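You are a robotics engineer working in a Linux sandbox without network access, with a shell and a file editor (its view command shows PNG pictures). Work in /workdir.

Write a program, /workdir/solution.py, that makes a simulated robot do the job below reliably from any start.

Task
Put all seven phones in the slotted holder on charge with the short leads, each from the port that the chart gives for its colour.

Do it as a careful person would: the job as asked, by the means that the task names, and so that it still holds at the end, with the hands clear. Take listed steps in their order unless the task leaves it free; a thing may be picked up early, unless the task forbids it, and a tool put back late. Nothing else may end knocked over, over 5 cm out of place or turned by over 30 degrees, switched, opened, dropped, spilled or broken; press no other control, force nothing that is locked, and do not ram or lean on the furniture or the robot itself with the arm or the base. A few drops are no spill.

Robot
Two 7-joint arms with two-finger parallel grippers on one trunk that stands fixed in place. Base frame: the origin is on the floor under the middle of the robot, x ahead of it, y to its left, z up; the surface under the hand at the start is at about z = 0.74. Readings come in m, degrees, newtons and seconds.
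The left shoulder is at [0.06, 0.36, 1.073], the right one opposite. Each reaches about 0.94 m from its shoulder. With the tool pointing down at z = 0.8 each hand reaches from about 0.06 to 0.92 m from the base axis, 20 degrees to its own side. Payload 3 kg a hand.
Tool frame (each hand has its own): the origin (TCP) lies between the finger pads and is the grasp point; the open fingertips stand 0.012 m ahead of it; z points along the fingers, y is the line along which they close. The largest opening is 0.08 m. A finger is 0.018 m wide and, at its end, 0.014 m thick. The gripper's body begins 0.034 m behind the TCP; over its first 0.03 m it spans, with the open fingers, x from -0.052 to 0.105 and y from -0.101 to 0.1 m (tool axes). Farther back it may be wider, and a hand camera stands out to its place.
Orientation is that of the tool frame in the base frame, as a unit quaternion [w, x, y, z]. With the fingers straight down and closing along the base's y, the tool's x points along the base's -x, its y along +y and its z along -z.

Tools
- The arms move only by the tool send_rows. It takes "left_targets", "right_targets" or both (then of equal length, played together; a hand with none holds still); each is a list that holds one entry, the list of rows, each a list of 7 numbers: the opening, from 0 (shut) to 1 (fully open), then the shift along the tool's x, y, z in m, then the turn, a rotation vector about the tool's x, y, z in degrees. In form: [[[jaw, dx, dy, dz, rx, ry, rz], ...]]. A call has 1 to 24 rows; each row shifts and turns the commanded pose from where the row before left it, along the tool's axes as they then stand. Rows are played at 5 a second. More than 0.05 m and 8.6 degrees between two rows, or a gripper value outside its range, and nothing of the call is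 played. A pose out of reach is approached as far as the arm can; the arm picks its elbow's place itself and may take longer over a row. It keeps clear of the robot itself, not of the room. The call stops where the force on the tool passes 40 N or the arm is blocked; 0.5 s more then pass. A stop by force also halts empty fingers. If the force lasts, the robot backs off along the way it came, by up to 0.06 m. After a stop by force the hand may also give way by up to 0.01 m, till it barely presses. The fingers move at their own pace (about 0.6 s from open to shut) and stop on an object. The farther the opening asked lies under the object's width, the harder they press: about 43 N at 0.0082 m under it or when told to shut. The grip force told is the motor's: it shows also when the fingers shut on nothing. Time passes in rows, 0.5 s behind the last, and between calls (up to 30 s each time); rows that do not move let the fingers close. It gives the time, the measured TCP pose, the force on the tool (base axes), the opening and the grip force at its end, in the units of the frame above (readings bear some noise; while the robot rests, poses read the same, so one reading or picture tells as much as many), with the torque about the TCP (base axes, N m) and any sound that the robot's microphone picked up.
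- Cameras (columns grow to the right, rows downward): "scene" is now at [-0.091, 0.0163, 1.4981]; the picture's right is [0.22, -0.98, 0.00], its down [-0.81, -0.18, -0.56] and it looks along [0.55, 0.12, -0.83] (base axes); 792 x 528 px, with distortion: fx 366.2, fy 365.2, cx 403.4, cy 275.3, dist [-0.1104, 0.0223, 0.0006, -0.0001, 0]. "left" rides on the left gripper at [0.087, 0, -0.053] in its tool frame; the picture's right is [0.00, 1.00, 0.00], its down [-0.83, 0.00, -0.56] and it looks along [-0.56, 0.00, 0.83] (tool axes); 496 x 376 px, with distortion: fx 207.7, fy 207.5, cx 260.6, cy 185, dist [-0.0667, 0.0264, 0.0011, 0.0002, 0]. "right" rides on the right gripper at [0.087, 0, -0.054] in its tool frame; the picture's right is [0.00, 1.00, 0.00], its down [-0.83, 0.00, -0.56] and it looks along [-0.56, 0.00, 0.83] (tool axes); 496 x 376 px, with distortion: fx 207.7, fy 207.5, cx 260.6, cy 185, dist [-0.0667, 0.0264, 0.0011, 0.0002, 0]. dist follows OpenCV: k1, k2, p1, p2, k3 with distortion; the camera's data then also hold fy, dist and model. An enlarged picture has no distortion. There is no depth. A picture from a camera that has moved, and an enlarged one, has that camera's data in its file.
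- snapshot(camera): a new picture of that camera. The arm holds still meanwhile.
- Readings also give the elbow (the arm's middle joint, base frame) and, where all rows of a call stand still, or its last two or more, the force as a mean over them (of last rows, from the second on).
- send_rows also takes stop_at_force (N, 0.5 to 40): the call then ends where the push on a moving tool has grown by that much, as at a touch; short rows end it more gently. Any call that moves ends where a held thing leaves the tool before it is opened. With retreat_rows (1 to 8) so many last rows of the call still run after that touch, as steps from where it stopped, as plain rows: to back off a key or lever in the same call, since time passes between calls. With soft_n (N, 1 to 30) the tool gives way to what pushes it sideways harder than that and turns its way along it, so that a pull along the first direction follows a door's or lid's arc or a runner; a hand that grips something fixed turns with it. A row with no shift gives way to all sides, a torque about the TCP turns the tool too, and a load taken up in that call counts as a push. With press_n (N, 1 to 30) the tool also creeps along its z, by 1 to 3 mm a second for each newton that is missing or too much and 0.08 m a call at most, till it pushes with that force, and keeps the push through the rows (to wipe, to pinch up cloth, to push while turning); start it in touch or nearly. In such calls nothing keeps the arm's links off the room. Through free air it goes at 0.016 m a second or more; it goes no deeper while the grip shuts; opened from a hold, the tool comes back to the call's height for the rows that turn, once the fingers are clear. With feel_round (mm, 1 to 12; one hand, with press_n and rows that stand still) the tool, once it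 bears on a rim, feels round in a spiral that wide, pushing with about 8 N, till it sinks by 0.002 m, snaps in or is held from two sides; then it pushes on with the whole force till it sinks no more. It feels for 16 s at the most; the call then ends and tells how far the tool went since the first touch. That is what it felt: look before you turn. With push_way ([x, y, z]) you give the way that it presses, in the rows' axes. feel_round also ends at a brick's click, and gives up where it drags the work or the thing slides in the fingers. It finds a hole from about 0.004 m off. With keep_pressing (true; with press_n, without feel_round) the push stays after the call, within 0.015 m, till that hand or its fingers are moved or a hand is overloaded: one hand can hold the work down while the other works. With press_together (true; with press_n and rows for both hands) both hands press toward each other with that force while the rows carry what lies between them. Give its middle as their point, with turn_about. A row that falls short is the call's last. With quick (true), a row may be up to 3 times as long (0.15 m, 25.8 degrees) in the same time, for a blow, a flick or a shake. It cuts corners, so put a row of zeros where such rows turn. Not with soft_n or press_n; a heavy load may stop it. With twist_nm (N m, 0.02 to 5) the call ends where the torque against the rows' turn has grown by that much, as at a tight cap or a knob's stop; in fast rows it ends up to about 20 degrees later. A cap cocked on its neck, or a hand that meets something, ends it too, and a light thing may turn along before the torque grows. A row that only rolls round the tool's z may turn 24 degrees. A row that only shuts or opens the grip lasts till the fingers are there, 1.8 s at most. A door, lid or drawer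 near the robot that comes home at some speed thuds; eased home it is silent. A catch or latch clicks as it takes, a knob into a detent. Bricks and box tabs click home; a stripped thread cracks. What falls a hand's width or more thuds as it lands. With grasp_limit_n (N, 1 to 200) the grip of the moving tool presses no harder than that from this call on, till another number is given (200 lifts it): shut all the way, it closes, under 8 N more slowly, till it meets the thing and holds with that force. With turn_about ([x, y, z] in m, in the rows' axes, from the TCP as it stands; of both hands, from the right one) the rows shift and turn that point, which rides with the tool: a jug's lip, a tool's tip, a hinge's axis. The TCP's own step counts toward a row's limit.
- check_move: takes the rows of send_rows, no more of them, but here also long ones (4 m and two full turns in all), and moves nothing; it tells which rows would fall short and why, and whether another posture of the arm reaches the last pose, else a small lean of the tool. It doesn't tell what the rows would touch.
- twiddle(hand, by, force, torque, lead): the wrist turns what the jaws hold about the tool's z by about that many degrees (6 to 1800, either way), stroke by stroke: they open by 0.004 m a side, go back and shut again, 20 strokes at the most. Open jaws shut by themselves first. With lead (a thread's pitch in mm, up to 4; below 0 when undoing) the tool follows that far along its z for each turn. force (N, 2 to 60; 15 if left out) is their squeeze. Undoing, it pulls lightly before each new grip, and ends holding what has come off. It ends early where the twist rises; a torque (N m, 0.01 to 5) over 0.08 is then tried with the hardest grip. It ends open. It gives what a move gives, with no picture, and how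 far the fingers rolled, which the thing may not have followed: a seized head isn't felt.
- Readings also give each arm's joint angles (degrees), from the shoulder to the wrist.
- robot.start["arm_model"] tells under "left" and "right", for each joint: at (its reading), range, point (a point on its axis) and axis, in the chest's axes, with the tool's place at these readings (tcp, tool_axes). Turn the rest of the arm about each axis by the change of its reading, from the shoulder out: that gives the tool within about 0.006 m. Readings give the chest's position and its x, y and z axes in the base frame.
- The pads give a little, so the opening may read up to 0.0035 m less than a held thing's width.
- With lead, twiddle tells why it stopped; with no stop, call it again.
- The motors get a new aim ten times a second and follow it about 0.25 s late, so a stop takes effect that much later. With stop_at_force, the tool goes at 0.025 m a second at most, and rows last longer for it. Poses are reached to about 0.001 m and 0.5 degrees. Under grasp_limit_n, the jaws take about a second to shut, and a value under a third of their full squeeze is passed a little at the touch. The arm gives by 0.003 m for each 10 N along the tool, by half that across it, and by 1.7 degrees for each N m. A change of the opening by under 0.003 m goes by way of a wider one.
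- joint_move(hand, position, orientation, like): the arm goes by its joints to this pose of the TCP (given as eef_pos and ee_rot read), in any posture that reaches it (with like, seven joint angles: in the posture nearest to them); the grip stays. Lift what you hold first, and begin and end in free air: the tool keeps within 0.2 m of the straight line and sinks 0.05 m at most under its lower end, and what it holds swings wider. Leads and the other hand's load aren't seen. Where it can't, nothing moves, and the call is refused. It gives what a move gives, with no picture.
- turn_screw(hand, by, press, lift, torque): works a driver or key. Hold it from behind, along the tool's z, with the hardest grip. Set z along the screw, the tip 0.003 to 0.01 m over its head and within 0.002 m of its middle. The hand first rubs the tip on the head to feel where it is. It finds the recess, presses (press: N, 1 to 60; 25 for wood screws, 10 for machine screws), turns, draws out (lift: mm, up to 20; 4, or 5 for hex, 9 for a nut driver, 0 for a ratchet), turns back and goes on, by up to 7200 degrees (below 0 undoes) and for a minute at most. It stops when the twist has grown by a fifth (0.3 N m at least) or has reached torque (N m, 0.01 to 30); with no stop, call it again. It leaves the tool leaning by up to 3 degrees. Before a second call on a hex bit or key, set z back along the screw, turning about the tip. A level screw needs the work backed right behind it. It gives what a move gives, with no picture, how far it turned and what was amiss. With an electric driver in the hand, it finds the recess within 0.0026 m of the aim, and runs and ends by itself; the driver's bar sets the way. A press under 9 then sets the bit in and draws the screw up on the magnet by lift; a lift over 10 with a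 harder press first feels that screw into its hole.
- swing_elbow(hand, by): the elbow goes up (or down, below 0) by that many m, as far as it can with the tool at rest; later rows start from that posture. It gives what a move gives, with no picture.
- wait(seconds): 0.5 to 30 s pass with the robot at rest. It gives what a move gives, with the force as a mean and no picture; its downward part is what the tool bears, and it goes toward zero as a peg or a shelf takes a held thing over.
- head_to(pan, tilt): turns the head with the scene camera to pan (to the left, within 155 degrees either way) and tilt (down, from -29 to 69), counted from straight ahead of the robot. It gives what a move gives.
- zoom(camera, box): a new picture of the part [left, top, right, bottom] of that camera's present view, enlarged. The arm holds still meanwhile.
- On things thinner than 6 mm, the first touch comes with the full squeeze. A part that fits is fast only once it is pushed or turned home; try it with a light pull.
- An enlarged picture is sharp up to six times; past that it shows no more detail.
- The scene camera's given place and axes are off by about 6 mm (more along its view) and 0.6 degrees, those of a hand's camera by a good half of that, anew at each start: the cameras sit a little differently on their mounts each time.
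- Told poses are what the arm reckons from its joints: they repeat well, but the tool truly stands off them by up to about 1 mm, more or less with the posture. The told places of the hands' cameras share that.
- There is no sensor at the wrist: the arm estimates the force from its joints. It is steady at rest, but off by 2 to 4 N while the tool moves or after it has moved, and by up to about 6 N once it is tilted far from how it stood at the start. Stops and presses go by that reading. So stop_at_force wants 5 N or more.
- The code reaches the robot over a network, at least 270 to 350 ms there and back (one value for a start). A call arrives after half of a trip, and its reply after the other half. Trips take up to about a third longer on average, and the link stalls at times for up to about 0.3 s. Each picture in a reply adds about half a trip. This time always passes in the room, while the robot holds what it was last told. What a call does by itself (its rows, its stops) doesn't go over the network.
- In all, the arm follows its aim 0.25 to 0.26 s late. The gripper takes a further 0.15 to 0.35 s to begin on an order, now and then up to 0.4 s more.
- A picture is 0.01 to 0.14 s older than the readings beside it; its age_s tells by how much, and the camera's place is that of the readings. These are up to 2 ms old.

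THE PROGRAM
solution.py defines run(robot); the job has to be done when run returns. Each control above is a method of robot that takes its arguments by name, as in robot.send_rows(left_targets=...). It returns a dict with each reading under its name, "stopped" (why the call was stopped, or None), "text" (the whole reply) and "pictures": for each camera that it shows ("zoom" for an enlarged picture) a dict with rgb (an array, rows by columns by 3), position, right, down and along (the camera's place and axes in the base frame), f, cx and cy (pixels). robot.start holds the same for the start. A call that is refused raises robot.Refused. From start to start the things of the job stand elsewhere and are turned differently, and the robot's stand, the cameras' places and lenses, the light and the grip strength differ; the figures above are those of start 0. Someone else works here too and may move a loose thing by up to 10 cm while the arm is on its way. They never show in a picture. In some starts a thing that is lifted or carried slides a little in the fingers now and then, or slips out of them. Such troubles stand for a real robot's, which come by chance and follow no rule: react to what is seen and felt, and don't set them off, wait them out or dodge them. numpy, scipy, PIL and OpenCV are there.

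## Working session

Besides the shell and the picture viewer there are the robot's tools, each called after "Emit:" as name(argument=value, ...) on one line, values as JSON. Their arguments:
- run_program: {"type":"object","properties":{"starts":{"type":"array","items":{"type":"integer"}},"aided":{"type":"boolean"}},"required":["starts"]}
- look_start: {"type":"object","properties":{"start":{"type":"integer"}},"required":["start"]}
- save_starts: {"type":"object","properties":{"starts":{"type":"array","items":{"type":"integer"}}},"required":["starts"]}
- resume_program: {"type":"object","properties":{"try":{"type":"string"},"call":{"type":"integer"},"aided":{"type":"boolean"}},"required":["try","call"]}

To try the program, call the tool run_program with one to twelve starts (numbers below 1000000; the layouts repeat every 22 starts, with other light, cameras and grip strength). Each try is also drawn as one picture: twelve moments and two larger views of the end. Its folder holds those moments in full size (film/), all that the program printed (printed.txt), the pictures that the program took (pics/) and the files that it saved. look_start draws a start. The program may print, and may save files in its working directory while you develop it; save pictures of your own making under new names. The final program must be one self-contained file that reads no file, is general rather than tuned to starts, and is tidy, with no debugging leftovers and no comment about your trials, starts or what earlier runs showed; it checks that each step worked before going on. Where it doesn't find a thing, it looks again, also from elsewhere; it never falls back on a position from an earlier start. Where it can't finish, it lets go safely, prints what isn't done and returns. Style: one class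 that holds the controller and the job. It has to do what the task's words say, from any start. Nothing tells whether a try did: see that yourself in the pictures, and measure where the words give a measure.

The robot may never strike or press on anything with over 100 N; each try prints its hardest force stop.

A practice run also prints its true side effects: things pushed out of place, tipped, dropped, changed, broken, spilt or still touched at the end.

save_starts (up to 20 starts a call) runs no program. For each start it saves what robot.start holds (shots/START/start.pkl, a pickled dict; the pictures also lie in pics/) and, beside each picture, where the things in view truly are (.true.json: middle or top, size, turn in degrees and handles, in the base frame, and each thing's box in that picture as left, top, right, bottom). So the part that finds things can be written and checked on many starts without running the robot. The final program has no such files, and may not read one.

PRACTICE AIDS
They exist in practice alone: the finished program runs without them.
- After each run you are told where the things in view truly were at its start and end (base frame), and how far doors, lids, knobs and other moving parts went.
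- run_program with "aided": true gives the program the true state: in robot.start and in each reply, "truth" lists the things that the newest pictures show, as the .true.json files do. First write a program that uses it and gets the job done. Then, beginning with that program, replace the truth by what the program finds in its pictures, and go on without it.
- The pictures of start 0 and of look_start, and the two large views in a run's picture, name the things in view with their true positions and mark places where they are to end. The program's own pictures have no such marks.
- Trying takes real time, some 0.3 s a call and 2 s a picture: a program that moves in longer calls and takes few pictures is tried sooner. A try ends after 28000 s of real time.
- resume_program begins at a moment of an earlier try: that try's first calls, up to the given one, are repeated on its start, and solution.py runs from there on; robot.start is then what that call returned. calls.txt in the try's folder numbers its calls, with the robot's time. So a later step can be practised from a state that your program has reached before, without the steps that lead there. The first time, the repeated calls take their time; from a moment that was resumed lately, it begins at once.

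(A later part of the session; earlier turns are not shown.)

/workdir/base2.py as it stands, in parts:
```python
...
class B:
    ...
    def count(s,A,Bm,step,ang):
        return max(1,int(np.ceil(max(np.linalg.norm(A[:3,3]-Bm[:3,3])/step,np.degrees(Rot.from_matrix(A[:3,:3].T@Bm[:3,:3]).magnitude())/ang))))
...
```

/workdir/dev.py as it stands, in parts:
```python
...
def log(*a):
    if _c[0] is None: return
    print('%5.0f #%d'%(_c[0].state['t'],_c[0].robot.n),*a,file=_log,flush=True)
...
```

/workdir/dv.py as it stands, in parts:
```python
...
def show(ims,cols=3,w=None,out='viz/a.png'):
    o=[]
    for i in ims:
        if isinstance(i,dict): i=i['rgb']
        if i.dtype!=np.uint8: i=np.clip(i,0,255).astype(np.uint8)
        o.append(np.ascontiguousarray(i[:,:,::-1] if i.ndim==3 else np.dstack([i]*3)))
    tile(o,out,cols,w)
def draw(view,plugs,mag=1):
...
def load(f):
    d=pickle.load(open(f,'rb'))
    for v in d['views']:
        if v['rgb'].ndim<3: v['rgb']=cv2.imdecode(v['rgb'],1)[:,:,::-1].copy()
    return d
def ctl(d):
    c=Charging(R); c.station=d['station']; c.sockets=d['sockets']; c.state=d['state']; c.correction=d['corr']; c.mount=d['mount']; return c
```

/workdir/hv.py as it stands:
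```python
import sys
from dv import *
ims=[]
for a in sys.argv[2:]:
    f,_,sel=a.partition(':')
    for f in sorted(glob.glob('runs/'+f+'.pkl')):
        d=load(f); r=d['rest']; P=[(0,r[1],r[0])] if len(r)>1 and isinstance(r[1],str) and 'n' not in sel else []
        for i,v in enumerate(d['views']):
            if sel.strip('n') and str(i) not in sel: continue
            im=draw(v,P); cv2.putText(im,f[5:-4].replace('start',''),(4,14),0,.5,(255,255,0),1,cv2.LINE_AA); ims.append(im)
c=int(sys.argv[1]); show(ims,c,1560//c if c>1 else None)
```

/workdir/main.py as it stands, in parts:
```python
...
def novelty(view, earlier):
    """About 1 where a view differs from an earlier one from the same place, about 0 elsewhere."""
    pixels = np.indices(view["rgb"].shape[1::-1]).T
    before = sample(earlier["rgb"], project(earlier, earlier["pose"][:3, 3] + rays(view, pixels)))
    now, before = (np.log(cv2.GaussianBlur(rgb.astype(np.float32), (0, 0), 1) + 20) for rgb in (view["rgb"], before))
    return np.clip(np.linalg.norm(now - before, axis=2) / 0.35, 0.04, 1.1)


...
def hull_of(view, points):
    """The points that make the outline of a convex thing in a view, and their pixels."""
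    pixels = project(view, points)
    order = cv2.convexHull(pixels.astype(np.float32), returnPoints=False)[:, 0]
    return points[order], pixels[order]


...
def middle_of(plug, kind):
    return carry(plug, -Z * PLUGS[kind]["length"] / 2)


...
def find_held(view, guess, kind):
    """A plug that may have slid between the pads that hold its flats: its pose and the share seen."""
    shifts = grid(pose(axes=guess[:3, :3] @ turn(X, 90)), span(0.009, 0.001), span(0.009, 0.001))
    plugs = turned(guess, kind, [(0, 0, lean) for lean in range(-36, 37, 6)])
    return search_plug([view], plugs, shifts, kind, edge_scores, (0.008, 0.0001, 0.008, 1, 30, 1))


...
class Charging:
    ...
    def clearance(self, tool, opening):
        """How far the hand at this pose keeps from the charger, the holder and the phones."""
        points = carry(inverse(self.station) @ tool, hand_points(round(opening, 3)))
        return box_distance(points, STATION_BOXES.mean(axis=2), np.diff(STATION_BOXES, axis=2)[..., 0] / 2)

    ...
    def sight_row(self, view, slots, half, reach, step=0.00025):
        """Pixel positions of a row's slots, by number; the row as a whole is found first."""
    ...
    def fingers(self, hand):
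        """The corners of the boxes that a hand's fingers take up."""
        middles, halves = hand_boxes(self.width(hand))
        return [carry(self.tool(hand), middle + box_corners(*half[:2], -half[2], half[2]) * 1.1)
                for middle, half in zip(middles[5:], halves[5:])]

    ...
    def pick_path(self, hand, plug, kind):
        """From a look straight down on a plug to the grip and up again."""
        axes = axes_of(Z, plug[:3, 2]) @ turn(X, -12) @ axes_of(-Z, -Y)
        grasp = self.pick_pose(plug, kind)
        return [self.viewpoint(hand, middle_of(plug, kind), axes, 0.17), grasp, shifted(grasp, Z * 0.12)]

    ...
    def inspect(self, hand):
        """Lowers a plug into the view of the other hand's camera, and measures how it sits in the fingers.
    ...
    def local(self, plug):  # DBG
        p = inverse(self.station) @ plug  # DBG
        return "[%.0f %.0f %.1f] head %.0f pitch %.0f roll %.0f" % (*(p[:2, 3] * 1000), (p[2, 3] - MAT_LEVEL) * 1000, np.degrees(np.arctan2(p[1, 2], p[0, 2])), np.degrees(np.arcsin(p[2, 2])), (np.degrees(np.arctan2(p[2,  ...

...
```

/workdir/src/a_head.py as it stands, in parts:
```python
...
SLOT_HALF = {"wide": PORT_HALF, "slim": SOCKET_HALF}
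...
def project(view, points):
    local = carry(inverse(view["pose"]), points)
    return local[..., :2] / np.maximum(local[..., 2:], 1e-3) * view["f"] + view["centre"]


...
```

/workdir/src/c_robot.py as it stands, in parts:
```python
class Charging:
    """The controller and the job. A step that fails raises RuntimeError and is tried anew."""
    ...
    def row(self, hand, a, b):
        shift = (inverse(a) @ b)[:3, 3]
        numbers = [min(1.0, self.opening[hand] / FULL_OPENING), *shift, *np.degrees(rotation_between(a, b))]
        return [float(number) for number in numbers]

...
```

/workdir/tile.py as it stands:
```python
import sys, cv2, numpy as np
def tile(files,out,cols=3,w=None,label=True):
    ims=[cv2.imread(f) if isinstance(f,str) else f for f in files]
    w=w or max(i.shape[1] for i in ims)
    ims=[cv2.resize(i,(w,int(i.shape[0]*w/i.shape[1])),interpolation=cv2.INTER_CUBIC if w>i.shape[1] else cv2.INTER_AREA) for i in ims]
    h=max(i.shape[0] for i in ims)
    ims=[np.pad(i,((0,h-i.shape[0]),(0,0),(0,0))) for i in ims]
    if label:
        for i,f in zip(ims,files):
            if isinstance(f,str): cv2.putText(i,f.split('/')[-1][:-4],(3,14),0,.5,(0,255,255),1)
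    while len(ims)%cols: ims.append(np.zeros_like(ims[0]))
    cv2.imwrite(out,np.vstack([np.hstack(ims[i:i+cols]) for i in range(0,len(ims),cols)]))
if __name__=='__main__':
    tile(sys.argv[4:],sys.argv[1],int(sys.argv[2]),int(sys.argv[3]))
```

```bash
cd /workdir; cp solution.py keep_019.py; for s in 0 1 2 3 4 5 6 7; do echo == $s; grep -E "TROUBLE|HEARD|DRIFT|refused|rise" runs/019_start$s/log.txt | cut -c1-150 | head -6; grep "open?" runs/019_start$s/log.txt | tail -6 | cut -c1-120; done; python3 hv.py 4 '019_start[0-7]/k*end'
```

```text
== 0
  728 #381   refused left [430.2 119.7 930.9] 0.20
  740 #391   DRIFT left 111 [  33.   15.    1.  143.  101.   39. -148.] [ 137.  -54. -109.  152.   22.   -7. -101.] step 16 q6 29
 1226 #649   open? scene wide *0.08 *0.08 *0.11 *0.05 *0.13 *0.14 *0.28
 1226 #650   open? scene slim *0.07 *0.40 *0.50 *0.25 *-0.02 *0.25 *0.24
 1230 #652   open? left wide *0.20 *0.27 *0.28 *0.27 *0.14 *0.18 *0.32
 1230 #653   open? left slim *0.19 *0.53 *0.21 *0.47 *0.05 *0.29 *0.36
 1235 #656   open? right wide *0.44 *0.43 *0.27 *0.20 *0.22 *0.34 *0.43
 1235 #657   open? right slim *0.32 *0.50 *0.33 *0.19 *0.25 *0.07 *0.11
== 1
   86 #46   refused left [429.4 134.4 930.7] 0.15
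  115 #68   DRIFT left 103 [  40.   15.   -7.  143.  102.   42. -149.] [ 136.  -55. -110.  152.   20.   -7. -100.] step 18 q6 29
  391 #211 TROUBLE advance a move ended early: out of reach
  407 #221 TROUBLE advance the wide plug is not in the fingers (0.0 m)
  445 #244   refused left [429.4 134.4 930.7] 0.15
  458 #254   DRIFT left 101 [  40.   14.   -8.  144.   99.   42. -147.] [ 134.  -54. -109.  152.   24.   -5. -103.] step 17 q6 29
 1161 #640   open? scene wide *0.03 *-0.02 *-0.01 *-0.04 *0.09 *0.13 *0.24
 1161 #641   open? scene slim *0.26 *0.33 *0.17 *0.36 *0.05 *0.37 *0.20
 1165 #643   open? left wide *0.06 *0.19 *0.23 *0.11 *0.28 *0.18 *0.22
 1165 #644   open? left slim *0.24 *0.14 *0.09 *-0.01 *0.17 *0.01 *-0.03
 1171 #647   open? right wide *0.50 *0.45 *0.38 *0.27 *0.22 *0.34 *0.39
 1171 #648   open? right slim *0.41 *0.44 *0.47 *0.22 *0.36 *0.16 *0.08
== 2
  248 #133   refused right [ 429.  -125.4  930.7] 0.15
  260 #143   DRIFT right 104 [  37.   16.   -5.  140.  101.   44. -149.] [ 136.  -57. -109.  149.   26.   -6. -107.] step 15 q6 29
  557 #300   refused right [ 429.  -125.4  930.7] 0.15
  569 #310   DRIFT right 110 [  31.   14.    2.  142.   99.   39. -148.] [ 135.  -53. -108.  151.   24.   -6. -104.] step 16 q6 29
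  999 #541 TROUBLE advance the slim plug is not where it was seen
 1025 #555 TROUBLE advance the slim plug is not where it was seen
 1718 #950   open? scene wide *0.43 *0.48 *0.55 *0.42 *0.43 *0.41 0.88
 1718 #951   open? scene slim *0.39 *0.43 *0.38 *-0.06 *0.28 *0.20 0.91
 1723 #953   open? left wide *0.52 *0.55 *0.47 *0.36 *0.23 *0.20 0.90
 1723 #954   open? left slim *0.27 *0.45 *0.22 *0.30 *0.19 *0.24 0.92
 1729 #957   open? right wide *0.57 *0.42 *0.39 *0.31 *0.42 *0.41 0.87
 1729 #958   open? right slim *0.40 *0.52 *0.46 *0.37 *0.49 *0.54 0.91
== 3
 1159 #641   open? scene wide *0.43 *0.39 *0.51 *0.46 *0.41 *0.37 *0.34
 1159 #642   open? scene slim *-0.02 *0.58 *0.36 *0.12 *0.01 *0.15 *0.09
 1164 #644   open? left wide *0.45 *0.53 *0.40 *0.39 *0.20 *0.21 *0.26
 1164 #645   open? left slim *0.07 *0.61 *0.23 *0.25 *0.18 *0.18 *0.30
 1170 #648   open? right wide *0.43 *0.37 *0.27 *0.32 *0.39 *0.38 *0.56
 1170 #649   open? right slim *0.15 *0.43 *0.18 *0.03 *0.25 *0.05 *0.08
== 4
   87 #45   refused left [431.1 119.6 930.4] 0.20
  112 #63   DRIFT left 111 [  33.   15.    1.  142.  100.   39. -148.] [ 138.  -54. -110.  150.   23.   -7. -102.] step 16 q6 29
 1246 #654   open? scene wide *0.30 *0.31 *0.28 *0.28 *0.34 *0.34 *0.27
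 1246 #655   open? scene slim *0.16 *0.16 *0.39 *0.20 *0.24 *0.19 *0.10
 1251 #657   open? left wide *0.40 *0.51 *0.45 *0.39 *0.30 *0.37 *0.63
 1251 #658   open? left slim *0.47 *0.62 *0.18 *0.25 *0.13 *0.22 *0.19
 1256 #661   open? right wide *0.45 *0.41 *0.27 *0.24 *0.43 *0.45 *0.30
 1256 #662   open? right slim *0.30 *0.43 *0.40 *0.06 *0.30 *0.04 *0.04
== 5
  650 #363 TROUBLE advance the wide plug is not in the fingers (0.0 m)
  681 #382 TROUBLE advance the wide plug is not in the fingers (0.0 m)
  712 #401 TROUBLE advance the wide plug is not in the fingers (0.0 m)
  743 #420 TROUBLE advance the wide plug is not in the fingers (0.0 m)
  773 #439 TROUBLE advance the wide plug is not in the fingers (0.0 m)
  803 #458 TROUBLE advance the wide plug is not in the fingers (0.0 m)
 3090 #1807   open? scene wide *0.24 *0.23 *0.19 *0.35 0.90 0.90 *0.20
 3090 #1808   open? scene slim *0.16 *0.41 *0.09 *0.25 0.89 0.89 *0.26
 3096 #1810   open? left wide *0.19 *0.26 *0.24 *0.29 0.94 0.95 *0.28
 3096 #1811   open? left slim *0.06 *0.32 *0.16 *0.29 0.94 0.90 *0.26
 3101 #1814   open? right wide *0.35 *0.26 *0.18 *0.30 0.87 0.88 *0.43
 3101 #1815   open? right slim *0.18 *0.42 *0.41 *0.18 0.92 0.89 *0.06
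== 6
 1193 #646   open? scene wide *0.10 *0.11 *0.24 *0.28 *0.33 *0.24 *0.12
 1193 #647   open? scene slim *0.06 *0.17 *0.06 *0.17 *0.24 *0.17 *0.31
 1198 #649   open? left wide *0.15 *0.15 *0.22 *0.15 *0.06 *0.03 *0.26
 1198 #650   open? left slim *0.14 *0.45 *0.10 *0.30 *0.09 *-0.08 *0.34
 1203 #653   open? right wide *0.54 *0.46 *0.40 *0.25 *0.21 *0.27 *0.20
 1203 #654   open? right slim *0.34 *0.29 *0.45 *0.19 *0.36 *0.21 *0.17
== 7
   87 #47   refused left [430.1 119.7 931.1] 0.20
  116 #69   DRIFT left 110 [  35.   16.   -0.  141.  102.   40. -149.] [ 138.  -56. -111.  150.   18.   -8.  -99.] step 17 q6 29
  732 #408   refused left [430.1 119.7 931.1] 0.19
  766 #434   DRIFT left 112 [  32.   16.    3.  142.  101.   40. -147.] [ 138.  -55. -109.  151.   24.   -7. -102.] step 16 q6 29
 1233 #690   open? scene wide *0.03 *0.04 *0.46 *0.20 *0.38 *0.38 *0.44
 1233 #691   open? scene slim *0.08 *0.44 *0.09 *0.02 *0.22 *0.26 *0.18
 1238 #693   open? left wide *0.18 *0.11 *0.17 *0.18 *0.12 *0.17 *0.29
 1238 #694   open? left slim *0.04 *0.41 *0.37 *0.43 *0.04 *0.20 *0.35
 1244 #697   open? right wide *0.43 *0.43 *0.31 *0.24 *0.16 *0.31 *0.44
 1244 #698   open? right slim *0.38 *0.55 *0.16 *0.16 *0.25 *0.09 *0.16
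```

View /workdir/viz/a.png

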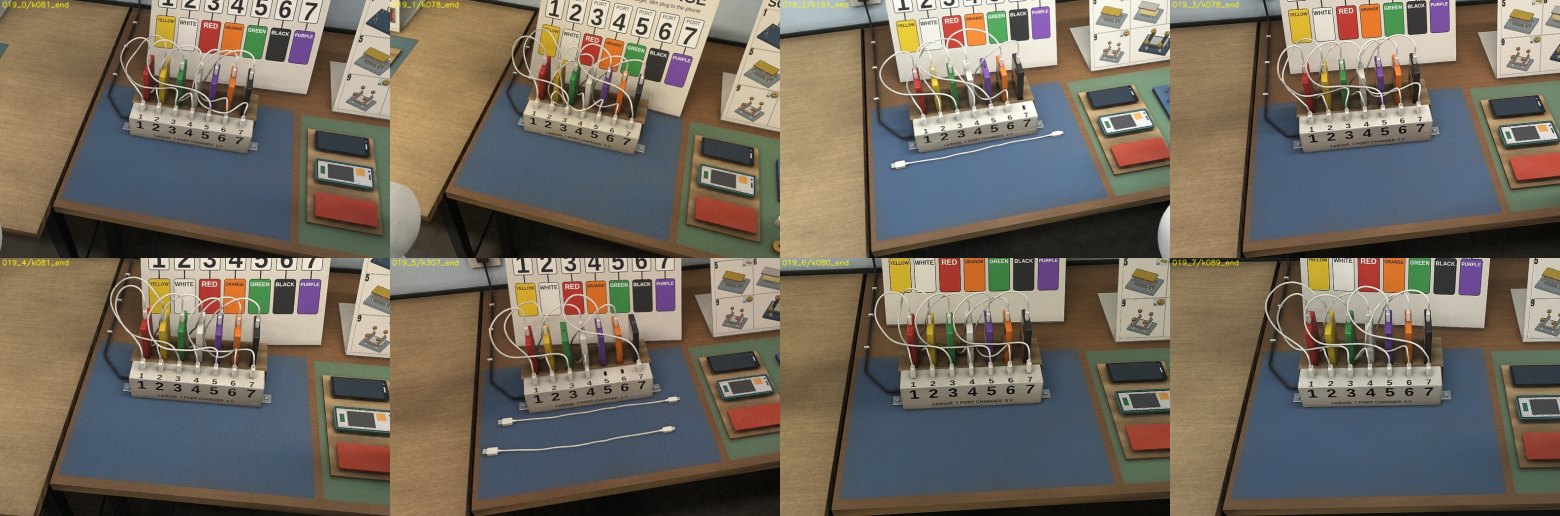

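```bash
cd /workdir && awk '$1>=975 && $1<=1060' runs/019_start2/log.txt | cut -c1-160; echo; awk '$1>=615 && $1<=690' runs/019_start5/log.txt | cut -c1-160; grep -E "pick|fit|TROUBLE" runs/019_start5/log.txt | awk '$1>=880 && $1<=1300' | cut -c1-130 | head -30; awk '$1>=352 && $1<=363' runs/019_start5/moves.txt | cut -c1-190; ls runs/019_start2 | grep -m3 lost; ls runs/019_start5 | grep -E "pick|lost|trouble" | sed -n 5,9p;  ls runs/019_start5 | grep -m2 lost
```

```text
  975 #531 step 7 [] {}
  981 #536 choose 4.25 {'lw': 1.85, 'ls': 1.42, 'rw': 1.42, 'rs': 1.85}
  981 #536 pick right slim [-21 -305 6.3] head -2 pitch 1 roll 72
  999 #541 TROUBLE advance the slim plug is not where it was seen
 1012 #549 step 7 [] {}
 1012 #552 choose 4.33 {'lw': 1.85, 'ls': 1.42, 'rw': 1.42, 'rs': 1.85}
 1012 #552 pick right slim [-69 -304 6.8] head -178 pitch 1 roll -57
 1025 #555 TROUBLE advance the slim plug is not where it was seen
 1034 #562 step 7 [] {}
 1034 #565 choose 4.72 {'lw': 1.85, 'ls': 1.42, 'rw': 1.42, 'rs': 1.85}
 1034 #565 pick right slim [-21 -305 6.4] head -2 pitch 1 roll 72
 1052 #570 TROUBLE advance the slim plug is not where it was seen

  626 #350   open? scene wide *0.29 *0.25 *0.24 *0.32 0.90 0.89 0.90
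  626 #351   open? scene slim *0.15 *0.26 *0.08 *0.27 0.89 0.89 0.90
  626 #351 step 5 [] {}
  626 #354 choose 1.82 {'lw': 1.65, 'ls': 1.4, 'rw': 1.4, 'rs': 1.65}
  626 #354 pick left wide [-140 229 4.1] head 89 pitch -2 roll -0
  643 #359   fit 0.98 top 0.98 [-138 228 4.1] head 91 pitch 2 roll 0 crowd 0.00
  648 #362   gripped 0.0 [-0.3 -0.1  6.7] None
  650 #363 TROUBLE advance the wide plug is not in the fingers (0.0 m)
  658 #370 step 5 [] {}
  658 #373 choose 2.63 {'lw': 1.65, 'ls': 1.4, 'rw': 1.4, 'rs': 1.65}
  658 #373 pick left wide [-112 225 8.2] head 95 pitch 1 roll -43
  674 #378   fit 0.96 top 0.98 [-108 226 3.4] head 94 pitch 2 roll 0 crowd 1.00
  679 #381   gripped 0.0 [0.1 0.1 6.6] None
  681 #382 TROUBLE advance the wide plug is not in the fingers (0.0 m)
  689 #389 step 5 [] {}
  689 #392 choose 3.09 {'lw': 1.65, 'ls': 1.4, 'rw': 1.4, 'rs': 1.65}
  689 #392 pick left wide [-132 229 3.7] head 87 pitch -1 roll 0
  884 #505   fit 0.97 top 0.98 [-110 225 4.1] head 95 pitch 2 roll -0 crowd 1.00
  891 #509 TROUBLE advance the wide plug is not in the fingers (0.0 m)
  898 #519 pick right slim [-22 -302 6.5] head -1 pitch 1 roll 72
  914 #522 TROUBLE advance the slim plug is not where it was seen
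  925 #532 pick left wide [-132 229 3.7] head 86 pitch -1 roll 1
  941 #537   fit 0.98 top 0.98 [-131 228 4.0] head 87 pitch 2 roll -0 crowd 1.00
  948 #541 TROUBLE advance the wide plug is not in the fingers (0.0 m)
  957 #551 pick right slim [-22 -302 6.5] head -1 pitch 1 roll 71
  975 #556   fit 0.35 top 0.50 [-30 -297 16.5] head -3 pitch -0 roll -89 crowd 1.00
  975 #556 TROUBLE advance the slim plug cannot be taken where it lies
  986 #566 pick left wide [-112 226 3.9] head 96 pitch 0 roll 2
 1002 #571   fit 0.98 top 0.98 [-111 226 3.8] head 96 pitch 2 roll 0 crowd 1.00
 1008 #575 TROUBLE advance the wide plug is not in the fingers (0.0 m)
 1017 #585 pick left wide [-132 229 4.4] head 86 pitch -1 roll 1
 1033 #590   fit 0.96 top 0.98 [-130 229 4.1] head 87 pitch 2 roll 0 crowd 1.00
 1040 #594 TROUBLE advance the wide plug is not in the fingers (0.0 m)
 1048 #604 pick left wide [-127 228 3.9] head 85 pitch -0 roll 1
 1063 #609   fit 0.98 top 0.98 [-126 228 4.3] head 86 pitch 2 roll 0 crowd 1.00
 1070 #613 TROUBLE advance the wide plug is not in the fingers (0.0 m)
 1078 #623 pick right slim [-22 -302 6.5] head -1 pitch 1 roll 72
 1092 #626 TROUBLE advance the slim plug is not where it was seen
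 1103 #636 pick left wide [-127 228 3.9] head 85 pitch -0 roll 1
 1119 #641   fit 0.98 top 0.98 [-126 228 4.1] head 86 pitch 2 roll 0 crowd 1.00
 1126 #645 TROUBLE advance the wide plug is not in the fingers (0.0 m)
 1134 #655 pick right slim [-22 -302 6.6] head -1 pitch 1 roll 71
 1150 #658 TROUBLE advance the slim plug is not where it was seen
 1160 #668 pick left wide [-108 226 3.9] head 89 pitch -2 roll -1
 1176 #673   fit 0.98 top 0.97 [-107 226 4.2] head 91 pitch 2 roll 0 crowd 1.00
 1182 #677 TROUBLE advance the wide plug is not in the fingers (0.0 m)
 1190 #687 pick left wide [-127 229 3.8] head 85 pitch -0 roll 2
355 638.9 joint l n0 p[0.527, 0.157, 0.83] q[25, 22, 3, 127, -30, 46, -39] F[-2.9, 1.0, 0.1] w0.0161  
356 641.0 send_ l n1 p[0.527, 0.159, 0.829] q[25, 22, 3, 127, -30, 45, -39] F[-3.4, 1.4, 0.0] w0.0499  
358 643.4 send_ l n3 p[0.53, 0.184, 0.789] q[8, 25, 11, 135, -14, 21, -59] F[-0.5, 2.0, 1.6] w0.0499  (9 21) 
360 645.6 send_ l n4 p[0.53, 0.183, 0.763] q[9, 29, 9, 134, -16, 18, -57] F[-1.2, 0.5, 0.9] w0.0229  (1 18) 
361 647.0 send_ l n3 p[0.53, 0.183, 0.76] q[9, 29, 9, 134, -16, 17, -57] F[-0.9, 1.0, 0.9] w0.0229 stopped in row 3 (left hand): the force on the tool changed by as much as was asked; the co
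362 648.3 send_ l n1 p[0.53, 0.183, 0.76] q[9, 29, 9, 134, -16, 17, -57] F[-0.8, 0.8, 1.4] w0.0000  
363 649.9 send_ l n4 p[0.531, 0.184, 0.88] q[3, 11, 17, 137, -6, 32, -64] F[0.8, 0.8, 0.7] w0.0000  (5 21) 
k057_lost.pkl
k060_lost.pkl
k063_lost.pkl
k040_pick.pkl
k041_trouble.pkl
k043_pick.pkl
k044_trouble.pkl
k046_pick.pkl
k058_lost.pkl
k067_lost.pkl
```

```bash
cd /workdir && python3 hv.py 3 '019_start5/k040_pick' '019_start5/k041_trouble:01' '019_start5/k043_pick' '019_start2/k057_lost' '019_start2/k056_survey:0'; python3 - <<'EOF'
from dv import *
d=load('runs/019_start2/k056_survey.pkl')
c=ctl(d); c.local=lambda p:Charging.local(c,p)
for s,k,p in d['rest'][0]:
    path=c.pick_path('right',p,k)
    print('%.2f'%s,k,c.local(p),'clear %.4f'%c.clearance(path[1],0.026))
EOF
```

```text
0.98 wide [-63 194 8.6] head 94 pitch 2 roll -44 clear -0.0001
0.86 slim [-44 -194 3.0] head -86 pitch -1 roll 1 clear -0.0026
0.71 wide [-45 -195 3.9] head -87 pitch -2 roll -27 clear -0.0026
0.67 slim [-47 -174 4.9] head 94 pitch 2 roll -46 clear 0.0007
0.60 slim [-21 -305 6.3] head -2 pitch 1 roll 72 clear 0.0587
0.56 slim [-69 -304 6.8] head -178 pitch 1 roll -56 clear 0.0604
0.49 slim [-31 -31 6.0] head -86 pitch -1 roll -50 clear -0.0358
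0.47 slim [-40 -304 6.4] head 178 pitch -1 roll -69 clear 0.0582
0.47 slim [-30 140 6.3] head 85 pitch -0 roll 46 clear -0.0290
0.46 slim [11 145 5.7] head 96 pitch -0 roll 90 clear -0.0179
```

View /workdir/viz/a.png

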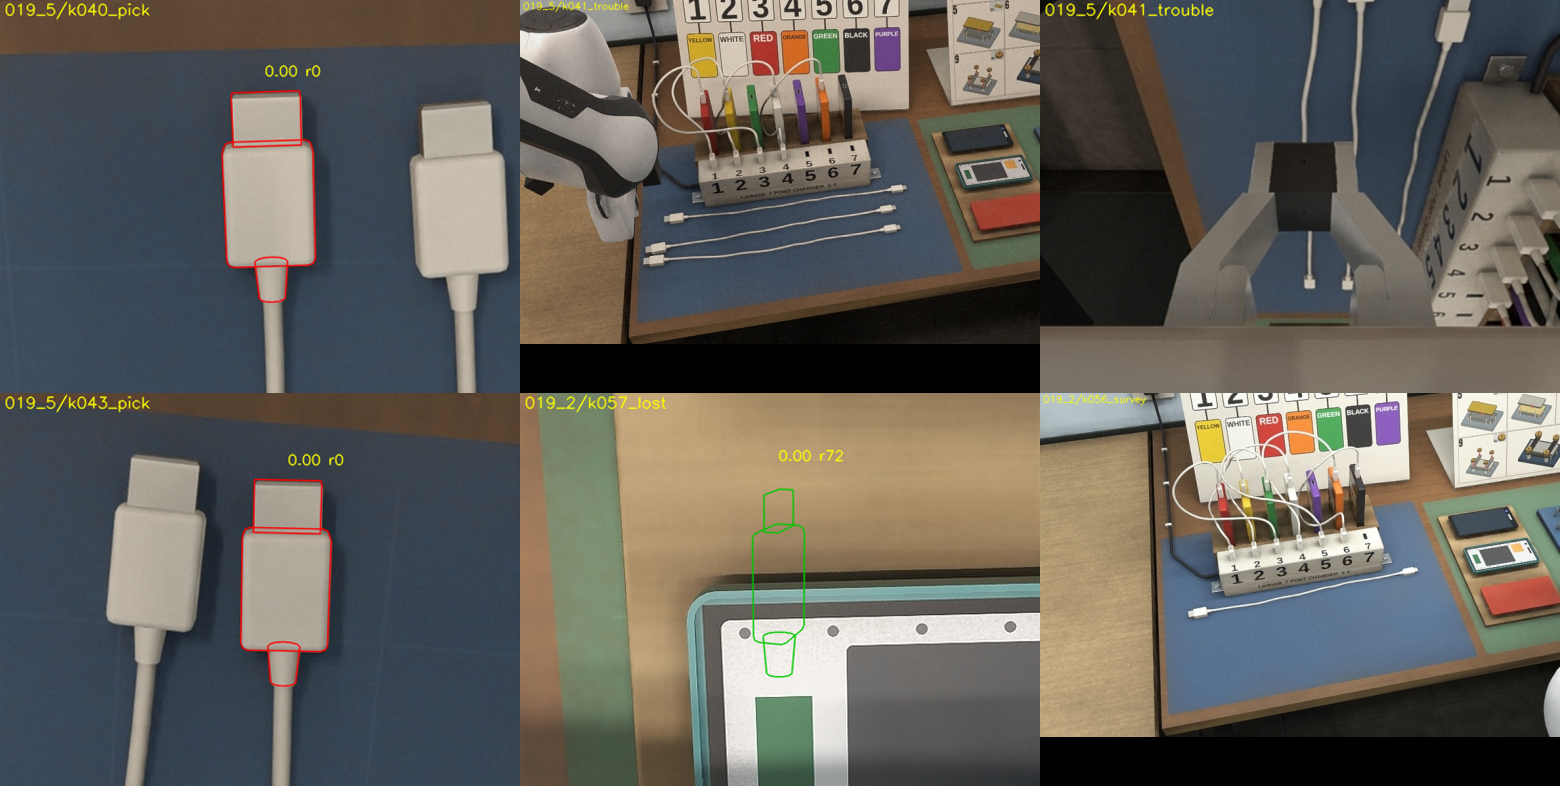

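```bash
cd /workdir && awk '$1>=365 && $1<=445' runs/019_start1/log.txt | cut -c1-160; awk '$1>=203 && $1<=222' runs/019_start1/moves.txt | cut -c1-210; python3 - <<'EOF'
import re,numpy as np
for s in range(8):
    L=open(f'/workdir/runs/019_start{s}/log.txt').read().split('\n'); out=[]
    for i,l in enumerate(L):
        m=re.search(r'inspect (\w+) (\w+) (\S+) \[(.*)\] tilt (\S+)',l)
        if m:
            e=np.array(m[4].split(),float); t=np.array(re.search(r'\[(.*)\]',L[i+1])[1].split(),float)
            nxt=' '.join(L[i+2:i+6]); f=re.search(r'felt \[(.*?)\] (\w+)',nxt); tc=re.search(r'touch \w+ \w+ \[(.*?)\] (\w+)',nxt)
            res='S' if tc and tc[2]=='True' else ('f%+.1f,%+.1f%s'%(*np.array(f[1].split(),float)[:2],'' if f[2]=='True' else 'FAIL') if f else '?')
            out.append('%s%s%s e%+.1f/%+.1f t%+.1f/%+.1f %s° n%d %s'%(m[1][0],m[2][0],m[3][1:],e[0],e[2],t[0],t[2],m[5],L[i-1].count(':'),res))
    print(s,' | '.join(out))
EOF
```

```text
  366 #202 choose 1.80 {'lw': 1.77, 'ls': 1.67, 'rw': 1.67, 'rs': 1.77}
  366 #202 pick left wide [-199 211 4.0] head 96 pitch 0 roll 0
  385 #207   fit 0.99 top 0.98 [-199 212 4.3] head 95 pitch 2 roll -0 crowd 0.00
  390 #210   gripped 0.0149 [ 0.2  0.5 -0.1] None
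  391 #211 TROUBLE advance a move ended early: out of reach
  397 #216 step 3 [] {'l': ('wide', False)}
  397 #216   bring left 0.40 stages 5
  407 #221 TROUBLE advance the wide plug is not in the fingers (0.0 m)
  414 #227 step 3 [] {}
  414 #230 choose 1.82 {'lw': 1.77, 'ls': 1.67, 'rw': 1.67, 'rs': 1.77}
  414 #230 pick right slim [-174 -173 2.9] head -88 pitch -1 roll 0
  432 #236   fit 0.98 top 0.98 [-174 -173 3.6] head -89 pitch 1 roll -0 crowd 0.00
  437 #239   gripped 0.0108 [ 0.3 -0.3  0.1] None
  438 #240 step 3 [] {'r': ('slim', False)}
  445 #244   refused left [429.4 134.4 930.7] 0.15
203 380.9 joint l n0 p[0.372, 0.289, 0.829] q[105, -55, -94, 157, -81, 78, -7] F[-2.1, -2.2, 0.4] w0.0161  
204 382.4 send_ l n1 p[0.372, 0.289, 0.829] q[104, -55, -94, 157, -81, 78, -7] F[-2.0, -2.1, 0.4] w0.0499  
206 384.8 send_ l n3 p[0.369, 0.315, 0.788] q[86, -63, -106, 161, -95, 60, -20] F[-0.7, -0.7, 0.5] w0.0499  (7 60) 
208 387.1 send_ l n4 p[0.369, 0.315, 0.764] q[89, -64, -111, 159, -100, 59, -18] F[0.4, -0.5, 0.0] w0.0230  (2 59) 
209 388.7 send_ l n3 p[0.369, 0.316, 0.754] q[91, -65, -113, 158, -102, 58, -18] F[-1.0, 0.2, -0.6] w0.0230  (1 58) 
210 390.1 send_ l n1 p[0.369, 0.316, 0.754] q[91, -65, -113, 158, -102, 58, -18] F[-1.5, -0.2, -0.4] w0.0149  
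211 391.3 send_ l n4 p[0.369, 0.316, 0.79] q[86, -63, -105, 161, -95, 60, -20] F[-0.4, 0.0, 0.3] w0.0149  (8 59) FAR
215 395.7 send_ l n3 p[0.37, 0.315, 0.799] q[126, -10, -132, 166, -49, 10, -42] F[0.2, -0.5, -1.8] w0.0161 stopped in row 1 (left hand): the arm was blocked (arm near the robot's body); the commanded pose is no
216 397.1 send_ r n1 p[0.45, -0.35, 1.08] q[5, -28, -3, 146, -2, 63, 3] F[1.1, -0.4, 1.6] w0.0276  
217 400.5 joint l n0 p[0.371, 0.265, 0.871] q[68, -22, -62, 167, -41, 30, -24] F[0.4, 1.3, 0.0] w0.0000  
218 402.1 joint l n0 p[0.371, 0.214, 0.944] q[71, -35, -52, 162, -38, 48, 1] F[-1.3, 0.2, -0.2] w0.0000  
219 403.7 joint l n0 p[0.371, 0.165, 1.016] q[62, -32, -30, 155, -19, 55, 13] F[-0.5, 1.1, -0.4] w0.0000  
220 405.5 joint l n0 p[0.372, 0.115, 1.088] q[46, -28, -7, 144, -4, 64, 24] F[-2.6, -1.2, -0.1] w0.0000  
221 407.2 joint l n0 p[0.372, 0.065, 1.16] q[24, -25, 16, 130, 7, 74, 37] F[0.2, 0.1, 0.7] w0.0000  
0 rs.37 e-1.7/+7.4 t-3.3/+2.6 5° n6 f+2.6,-0.4 | lw.43 e+1.1/-0.4 t+0.7/-1.5 -1° n7 f-1.8,+0.2 | rs.77 e+4.0/-1.1 t+3.8/+0.5 0° n5 S | lw.76 e-0.3/-1.1 t-1.3/-2.5 -1° n6 f-1.1,+0.6 | rs.39 e-1.7/+0.8 t-1.4/+1.6 -0° n5 S | lw.86 e-0.4/-0.4 t-0.2/-2.5 0° n5 f-0.2,-0.1 | rs.87 e+3.1/-1.5 t+2.9/-0.5 -0° n4 S | lw.20 e-5.4/-0.4 t-0.2/-2.5 4° n4 f-0.6,+0.2 | rs.63 e-0.7/-1.7 t-1.3/-0.5 -1° n3 S | lw.24 e-4.3/+9.6 t+2.9/-0.5 16° n3 f-3.5,+0.1 | rs.45 e+2.9/-2.1 t+90.0/-40.6 -1° n2 f+0.2,+0.3FAIL | rs.80 e+4.2/+0.2 t+90.0/-40.6 7° n2 S | lw.49 e-1.6/+0.9 t+59.9/-33.5 5° n2 f-0.1,+0.2 | rs.28 e-0.0/+2.4 t+88.9/-41.6 -11° n0 S | lw.68 e+1.1/-0.1 t+60.0/-33.5 -0° n1 f-0.3,+0.3
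1 rs.76 e+0.6/+0.4 t+0.6/-0.2 -2° n7 S | lw.45 e-3.7/+0.4 t-2.3/-1.3 -0° n7 f+2.8,-0.0 | rs.37 e+4.6/+0.6 t+0.6/+0.8 -11° n6 S | lw.85 e+0.2/-0.8 t+0.7/-1.3 -0° n6 f-1.2,+0.6 | rs.80 e+1.2/-0.1 t+1.6/-0.2 -1° n4 S | lw.65 e+1.6/-0.2 t+2.6/-1.3 1° n5 f-0.7,-0.0 | rs.93 e+3.3/+0.2 t+3.6/+0.7 1° n4 S | lw.43 e-5.0/+0.7 t-0.4/-1.3 13° n4 f-0.4,+0.5 | rs.36 e+5.9/-1.1 t-0.4/+0.7 -8° n3 f+0.3,+0.7 | lw.47 e+0.2/+0.1 t+0.6/-1.3 -0° n3 f-1.3,+0.3 | rs.37 e+7.1/-5.2 t+89.6/-42.3 -17° n2 f+1.2,-0.1 | lw.56 e-1.1/+1.3 t+60.6/-33.3 2° n2 f+0.2,+0.4 | rs.92 e+3.6/+0.1 t+89.6/-42.3 0° n1 S | lw.74 e-2.3/+0.5 t+60.6/-33.3 1° n1 f-0.7,+0.6
2 rs.49 e-3.4/+0.8 t-2.0/+0.8 0° n7 f+2.5,-0.5 | lw.77 e-1.9/-0.8 t-1.0/-2.3 -1° n7 f-0.1,-0.6 | rs.97 e-2.1/-1.4 t-1.1/-1.3 -1° n6 f+0.3,+1.1 | lw.31 e-1.1/+6.8 t+1.0/-0.3 2° n6 f-0.2,-0.6 | rs.33 e-0.8/-1.3 t-0.0/-1.2 -3° n5 f+0.3,+0.5 | lw.18 e-1.2/+2.1 t+0.0/-0.3 -1° n5 f+0.6,-0.1 | rs.93 e+3.2/-1.1 t+3.9/-1.2 0° n4 S | lw.23 e-3.5/+8.8 t+1.0/-1.3 11° n4 f-1.2,-0.6 | rs.47 e-1.0/-0.0 t+91.0/-42.3 27° n2 f-2.3,+1.1 | lw.19 e-3.0/+3.5 t+61.0/-33.3 9° n3 f-0.6,-0.5 | rs.42 e+0.3/+4.2 t-0.2/-0.2 -11° n2 f+0.1,+0.5 | lw.19 e-2.1/+9.7 t+1.0/-0.3 13° n2 f+0.6,-0.2
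3 rs.62 e+5.2/-0.5 t+5.0/+0.0 0° n6 S | lw.66 e-0.1/+0.1 t+0.0/-1.0 -0° n7 f-0.0,+0.3 | rs.71 e+4.7/-0.2 t+4.0/+1.0 1° n5 S | lw.81 e+0.6/+0.6 t+0.0/+0.0 0° n6 f-0.3,+0.3 | rs.36 e+5.2/-0.1 t+0.0/+1.0 -10° n5 S | lw.87 e+0.7/+0.2 t+0.1/-1.0 -1° n5 f-0.3,+0.2 | rs.59 e+3.6/-0.4 t+4.1/+0.0 1° n4 f-3.8,+0.1 | lw.66 e-0.3/-1.0 t+0.1/-2.0 -0° n4 f-1.2,+0.5 | rs.33 e-1.0/+0.2 t+0.0/+1.0 2° n3 S | lw.73 e+0.9/+0.7 t+1.1/+0.0 0° n3 f-0.3,+0.2 | rs.76 e-0.4/-0.6 t+90.1/-42.0 -0° n2 S | lw.80 e-0.6/-0.9 t+60.2/-33.0 -5° n2 f+0.1,+0.2 | rs.38 e+6.0/-1.8 t+90.1/-42.0 -9° n1 f-0.9,+1.9 | lw.74 e+0.2/-0.7 t+60.2/-33.0 -3° n1 f-0.1,+0.4
4 rs.48 e+0.3/-0.3 t-1.0/-0.0 -2° n7 S | lw.37 e+3.9/+0.2 t+2.9/-0.0 1° n7 f-5.4,-0.8FAIL | lw.66 e+5.1/+3.1 t+3.9/+2.0 12° n7 f-0.9,+0.5 | rs.73 e+6.8/+0.0 t+5.0/+1.0 0° n6 S | lw.86 e+0.2/+0.2 t-1.1/-1.0 1° n6 f-0.2,+0.4 | rs.87 e+2.6/+0.6 t+1.0/+0.9 -1° n4 f-0.2,+0.9 | lw.86 e+1.0/-1.7 t-0.1/-2.0 0° n5 f-0.6,+0.4 | rs.49 e+5.0/-0.1 t+4.1/-0.1 1° n4 f-0.9,-0.8FAIL | rs.85 e+5.1/+2.0 t+4.1/+2.9 5° n4 S | lw.64 e+1.3/+0.0 t-0.0/-0.0 1° n4 f-0.4,+0.4 | rs.51 e-0.1/-0.4 t-2.0/+0.9 -2° n3 S | lw.42 e+0.6/-0.1 t-0.0/-1.0 1° n3 f-1.3,+0.4 | rs.66 e+5.6/+0.0 t+89.1/-42.1 0° n2 S | lw.52 e+1.1/-1.4 t+59.0/-33.0 -1° n2 f-0.9,+0.6 | rs.80 e+0.3/-0.5 t+89.1/-42.1 -4° n1 S | lw.46 e+0.9/-1.0 t+59.0/-33.0 -4° n1 S
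5 rs.77 e-2.8/-1.1 t-3.0/-0.9 -0° n7 S | lw.64 e+1.6/+1.1 t+2.0/-0.0 -1° n7 f-1.1,-0.6 | rs.94 e+3.4/+0.1 t+3.1/+1.0 -0° n5 S | lw.88 e+1.0/+1.3 t+1.0/-0.0 -0° n6 f-0.7,-0.7 | rs.50 e+0.4/+1.0 t-0.0/+1.0 1° n5 S | lw.78 e+0.4/-0.4 t+1.1/-2.0 -1° n5 f-0.7,-0.7 | rs.41 e+3.8/-1.4 t-0.8/+0.0 -10° n4 S | lw.40 e+0.4/-0.2 t+1.1/-2.0 -2° n4 f-0.6,-0.5 | rs.79 e+3.2/-0.1 t+90.2/-42.0 -3° n3 S | lw.63 e+0.1/-0.8 t-74.8/-102.0 1° n3 f-0.4,-0.4
6 rs.28 e-0.7/+0.4 t-1.0/-0.5 -24° n7 f+0.7,+0.7 | lw.35 e+1.5/-3.1 t+2.0/-4.4 -6° n7 f-1.2,-0.9 | rs.80 e+4.3/-1.3 t+2.8/-0.4 -1° n6 f+0.1,+0.6 | lw.88 e+1.5/+0.5 t+1.9/-1.4 1° n6 f-0.4,-0.6 | rs.85 e+3.8/-0.5 t+3.1/-0.5 -1° n4 f+0.4,+0.9 | lw.65 e+1.4/-0.3 t+1.9/-2.4 1° n5 f-0.5,-0.7 | rs.25 e+3.6/-0.9 t+2.7/-0.4 -2° n4 f-4.8,+0.1 | lw.82 e+2.6/+0.8 t+2.8/-0.4 0° n4 f-1.0,-0.9 | rs.42 e+0.8/-1.8 t-0.1/-1.5 -4° n3 f+0.4,+0.9 | lw.83 e+1.2/-0.4 t+1.8/-1.4 0° n3 f-0.7,-1.1 | rs.84 e+3.7/-2.2 t+88.7/-41.5 -1° n2 f-0.4,-0.6 | lw.68 e+2.6/+0.8 t+59.7/-33.4 1° n2 f-0.4,-1.1 | rs.28 e-2.3/-0.0 t+88.7/-41.5 -18° n1 f-0.5,+3.5FAIL | rs.40 e-3.0/+1.1 t+89.7/-42.5 3° n1 f+2.2,-0.5 | lw.59 e+0.1/-3.0 t+59.7/-33.4 -8° n1 f+1.4,-1.2
7 rs.72 e+1.1/-0.1 t+0.9/-0.6 1° n7 S | lw.63 e-1.8/+0.4 t-2.2/-0.7 0° n7 f-0.4,+0.2 | rs.88 e+5.8/+0.0 t+6.0/-0.6 -1° n5 S | lw.68 e-0.0/+0.5 t-0.1/-0.7 0° n6 f-0.5,+0.2 | rs.38 e+5.2/-9.9 t+0.8/+0.3 -21° n5 f-1.1,+1.5 | lw.73 e+1.8/+0.8 t+2.0/-0.7 -0° n5 f-1.0,-0.0 | rs.58 e+3.2/-0.7 t+3.2/-0.7 -3° n4 f-0.6,+0.4 | lw.77 e-0.4/+1.4 t+0.0/+0.3 -1° n4 f-1.3,-0.2 | rs.74 e+0.2/-0.8 t-0.1/-0.7 -3° n3 S | lw.64 e-2.4/-1.5 t-1.9/-2.7 -2° n3 f-0.6,+0.3 | rs.77 e+4.1/+0.7 t+92.2/-40.7 1° n2 f+0.2,+0.4 | lw.64 e+1.1/+0.5 t+60.2/-33.7 2° n2 f-1.0,+0.2 | rs.94 e-0.2/-0.5 t+90.1/-42.7 -6° n1 f+0.6,+0.6FAIL | rs.96 e+3.4/+3.1 t+88.4/-41.9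 3° n0 f+0.1,+0.5 | lw.67 e-0.4/+1.2 t+60.3/-33.7 0° n1 f-0.9,-0.2
```

```bash
cd /workdir && cat > t32.py <<'EOF'
from dv import *
import re,sys
def cases():
    for s in range(8):
        L=open(f'runs/019_start{s}/log.txt').read().split('\n'); I=[i for i,l in enumerate(L) if re.search(r' inspect ',l)]
        for i,f in zip(I,sorted(glob.glob(f'runs/019_start{s}/k*inspect.pkl'))):
            t=np.array(re.search(r'\[(.*)\]',L[i+1])[1].split(),float); sh=float(re.search(r'inspect \w+ \w+ (\S+)',L[i])[1])
            yield f,sh,(t if abs(t).max()<12 else None)
def prep(f):
    d=load(f); view,empty,row=d['views']; guess,kind,slots,hand=d['rest']; c=ctl(d)
    view['white']=novelty(view,empty); view['covers']=c.fingers(hand)
    seen=c.sight_row(row,slots,SLOT_HALF[kind],0.008); middle=middle_of(guess,kind)
    if seen:
        n=min(seen,key=lambda n:np.linalg.norm(slots[n]-middle)); view['centre']=view['centre']+(seen[n]-project(row,slots[n]))*view['f']/row['f']
    return view,empty,guess,kind,c,hand
if __name__=='__main__':
    ims=[]; C=[c for c in cases() if c[1]<0.45][::3][:12]
    for f,sh,t in C:
        view,empty,guess,kind,c,hand=prep(f); plug,share=find_held(view,guess,kind)
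        u=project(view,middle_of(guess,kind)).astype(int); sl=np.s_[max(u[1]-130,0):u[1]+70,max(u[0]-95,0):u[0]+95]
        a=draw(view,[(share,kind,plug)]); m=np.dstack([view['white']*230]*3).astype(np.uint8)
        for cov in view['covers']: cv2.polylines(m,[hull_of(view,cov)[1].astype(np.int32)],True,(0,120,255))
        ims+=[a[sl],empty['rgb'][sl],m[sl]]
    show(ims,9,173)
EOF
python3 t32.py
```

```text
(no output)
```

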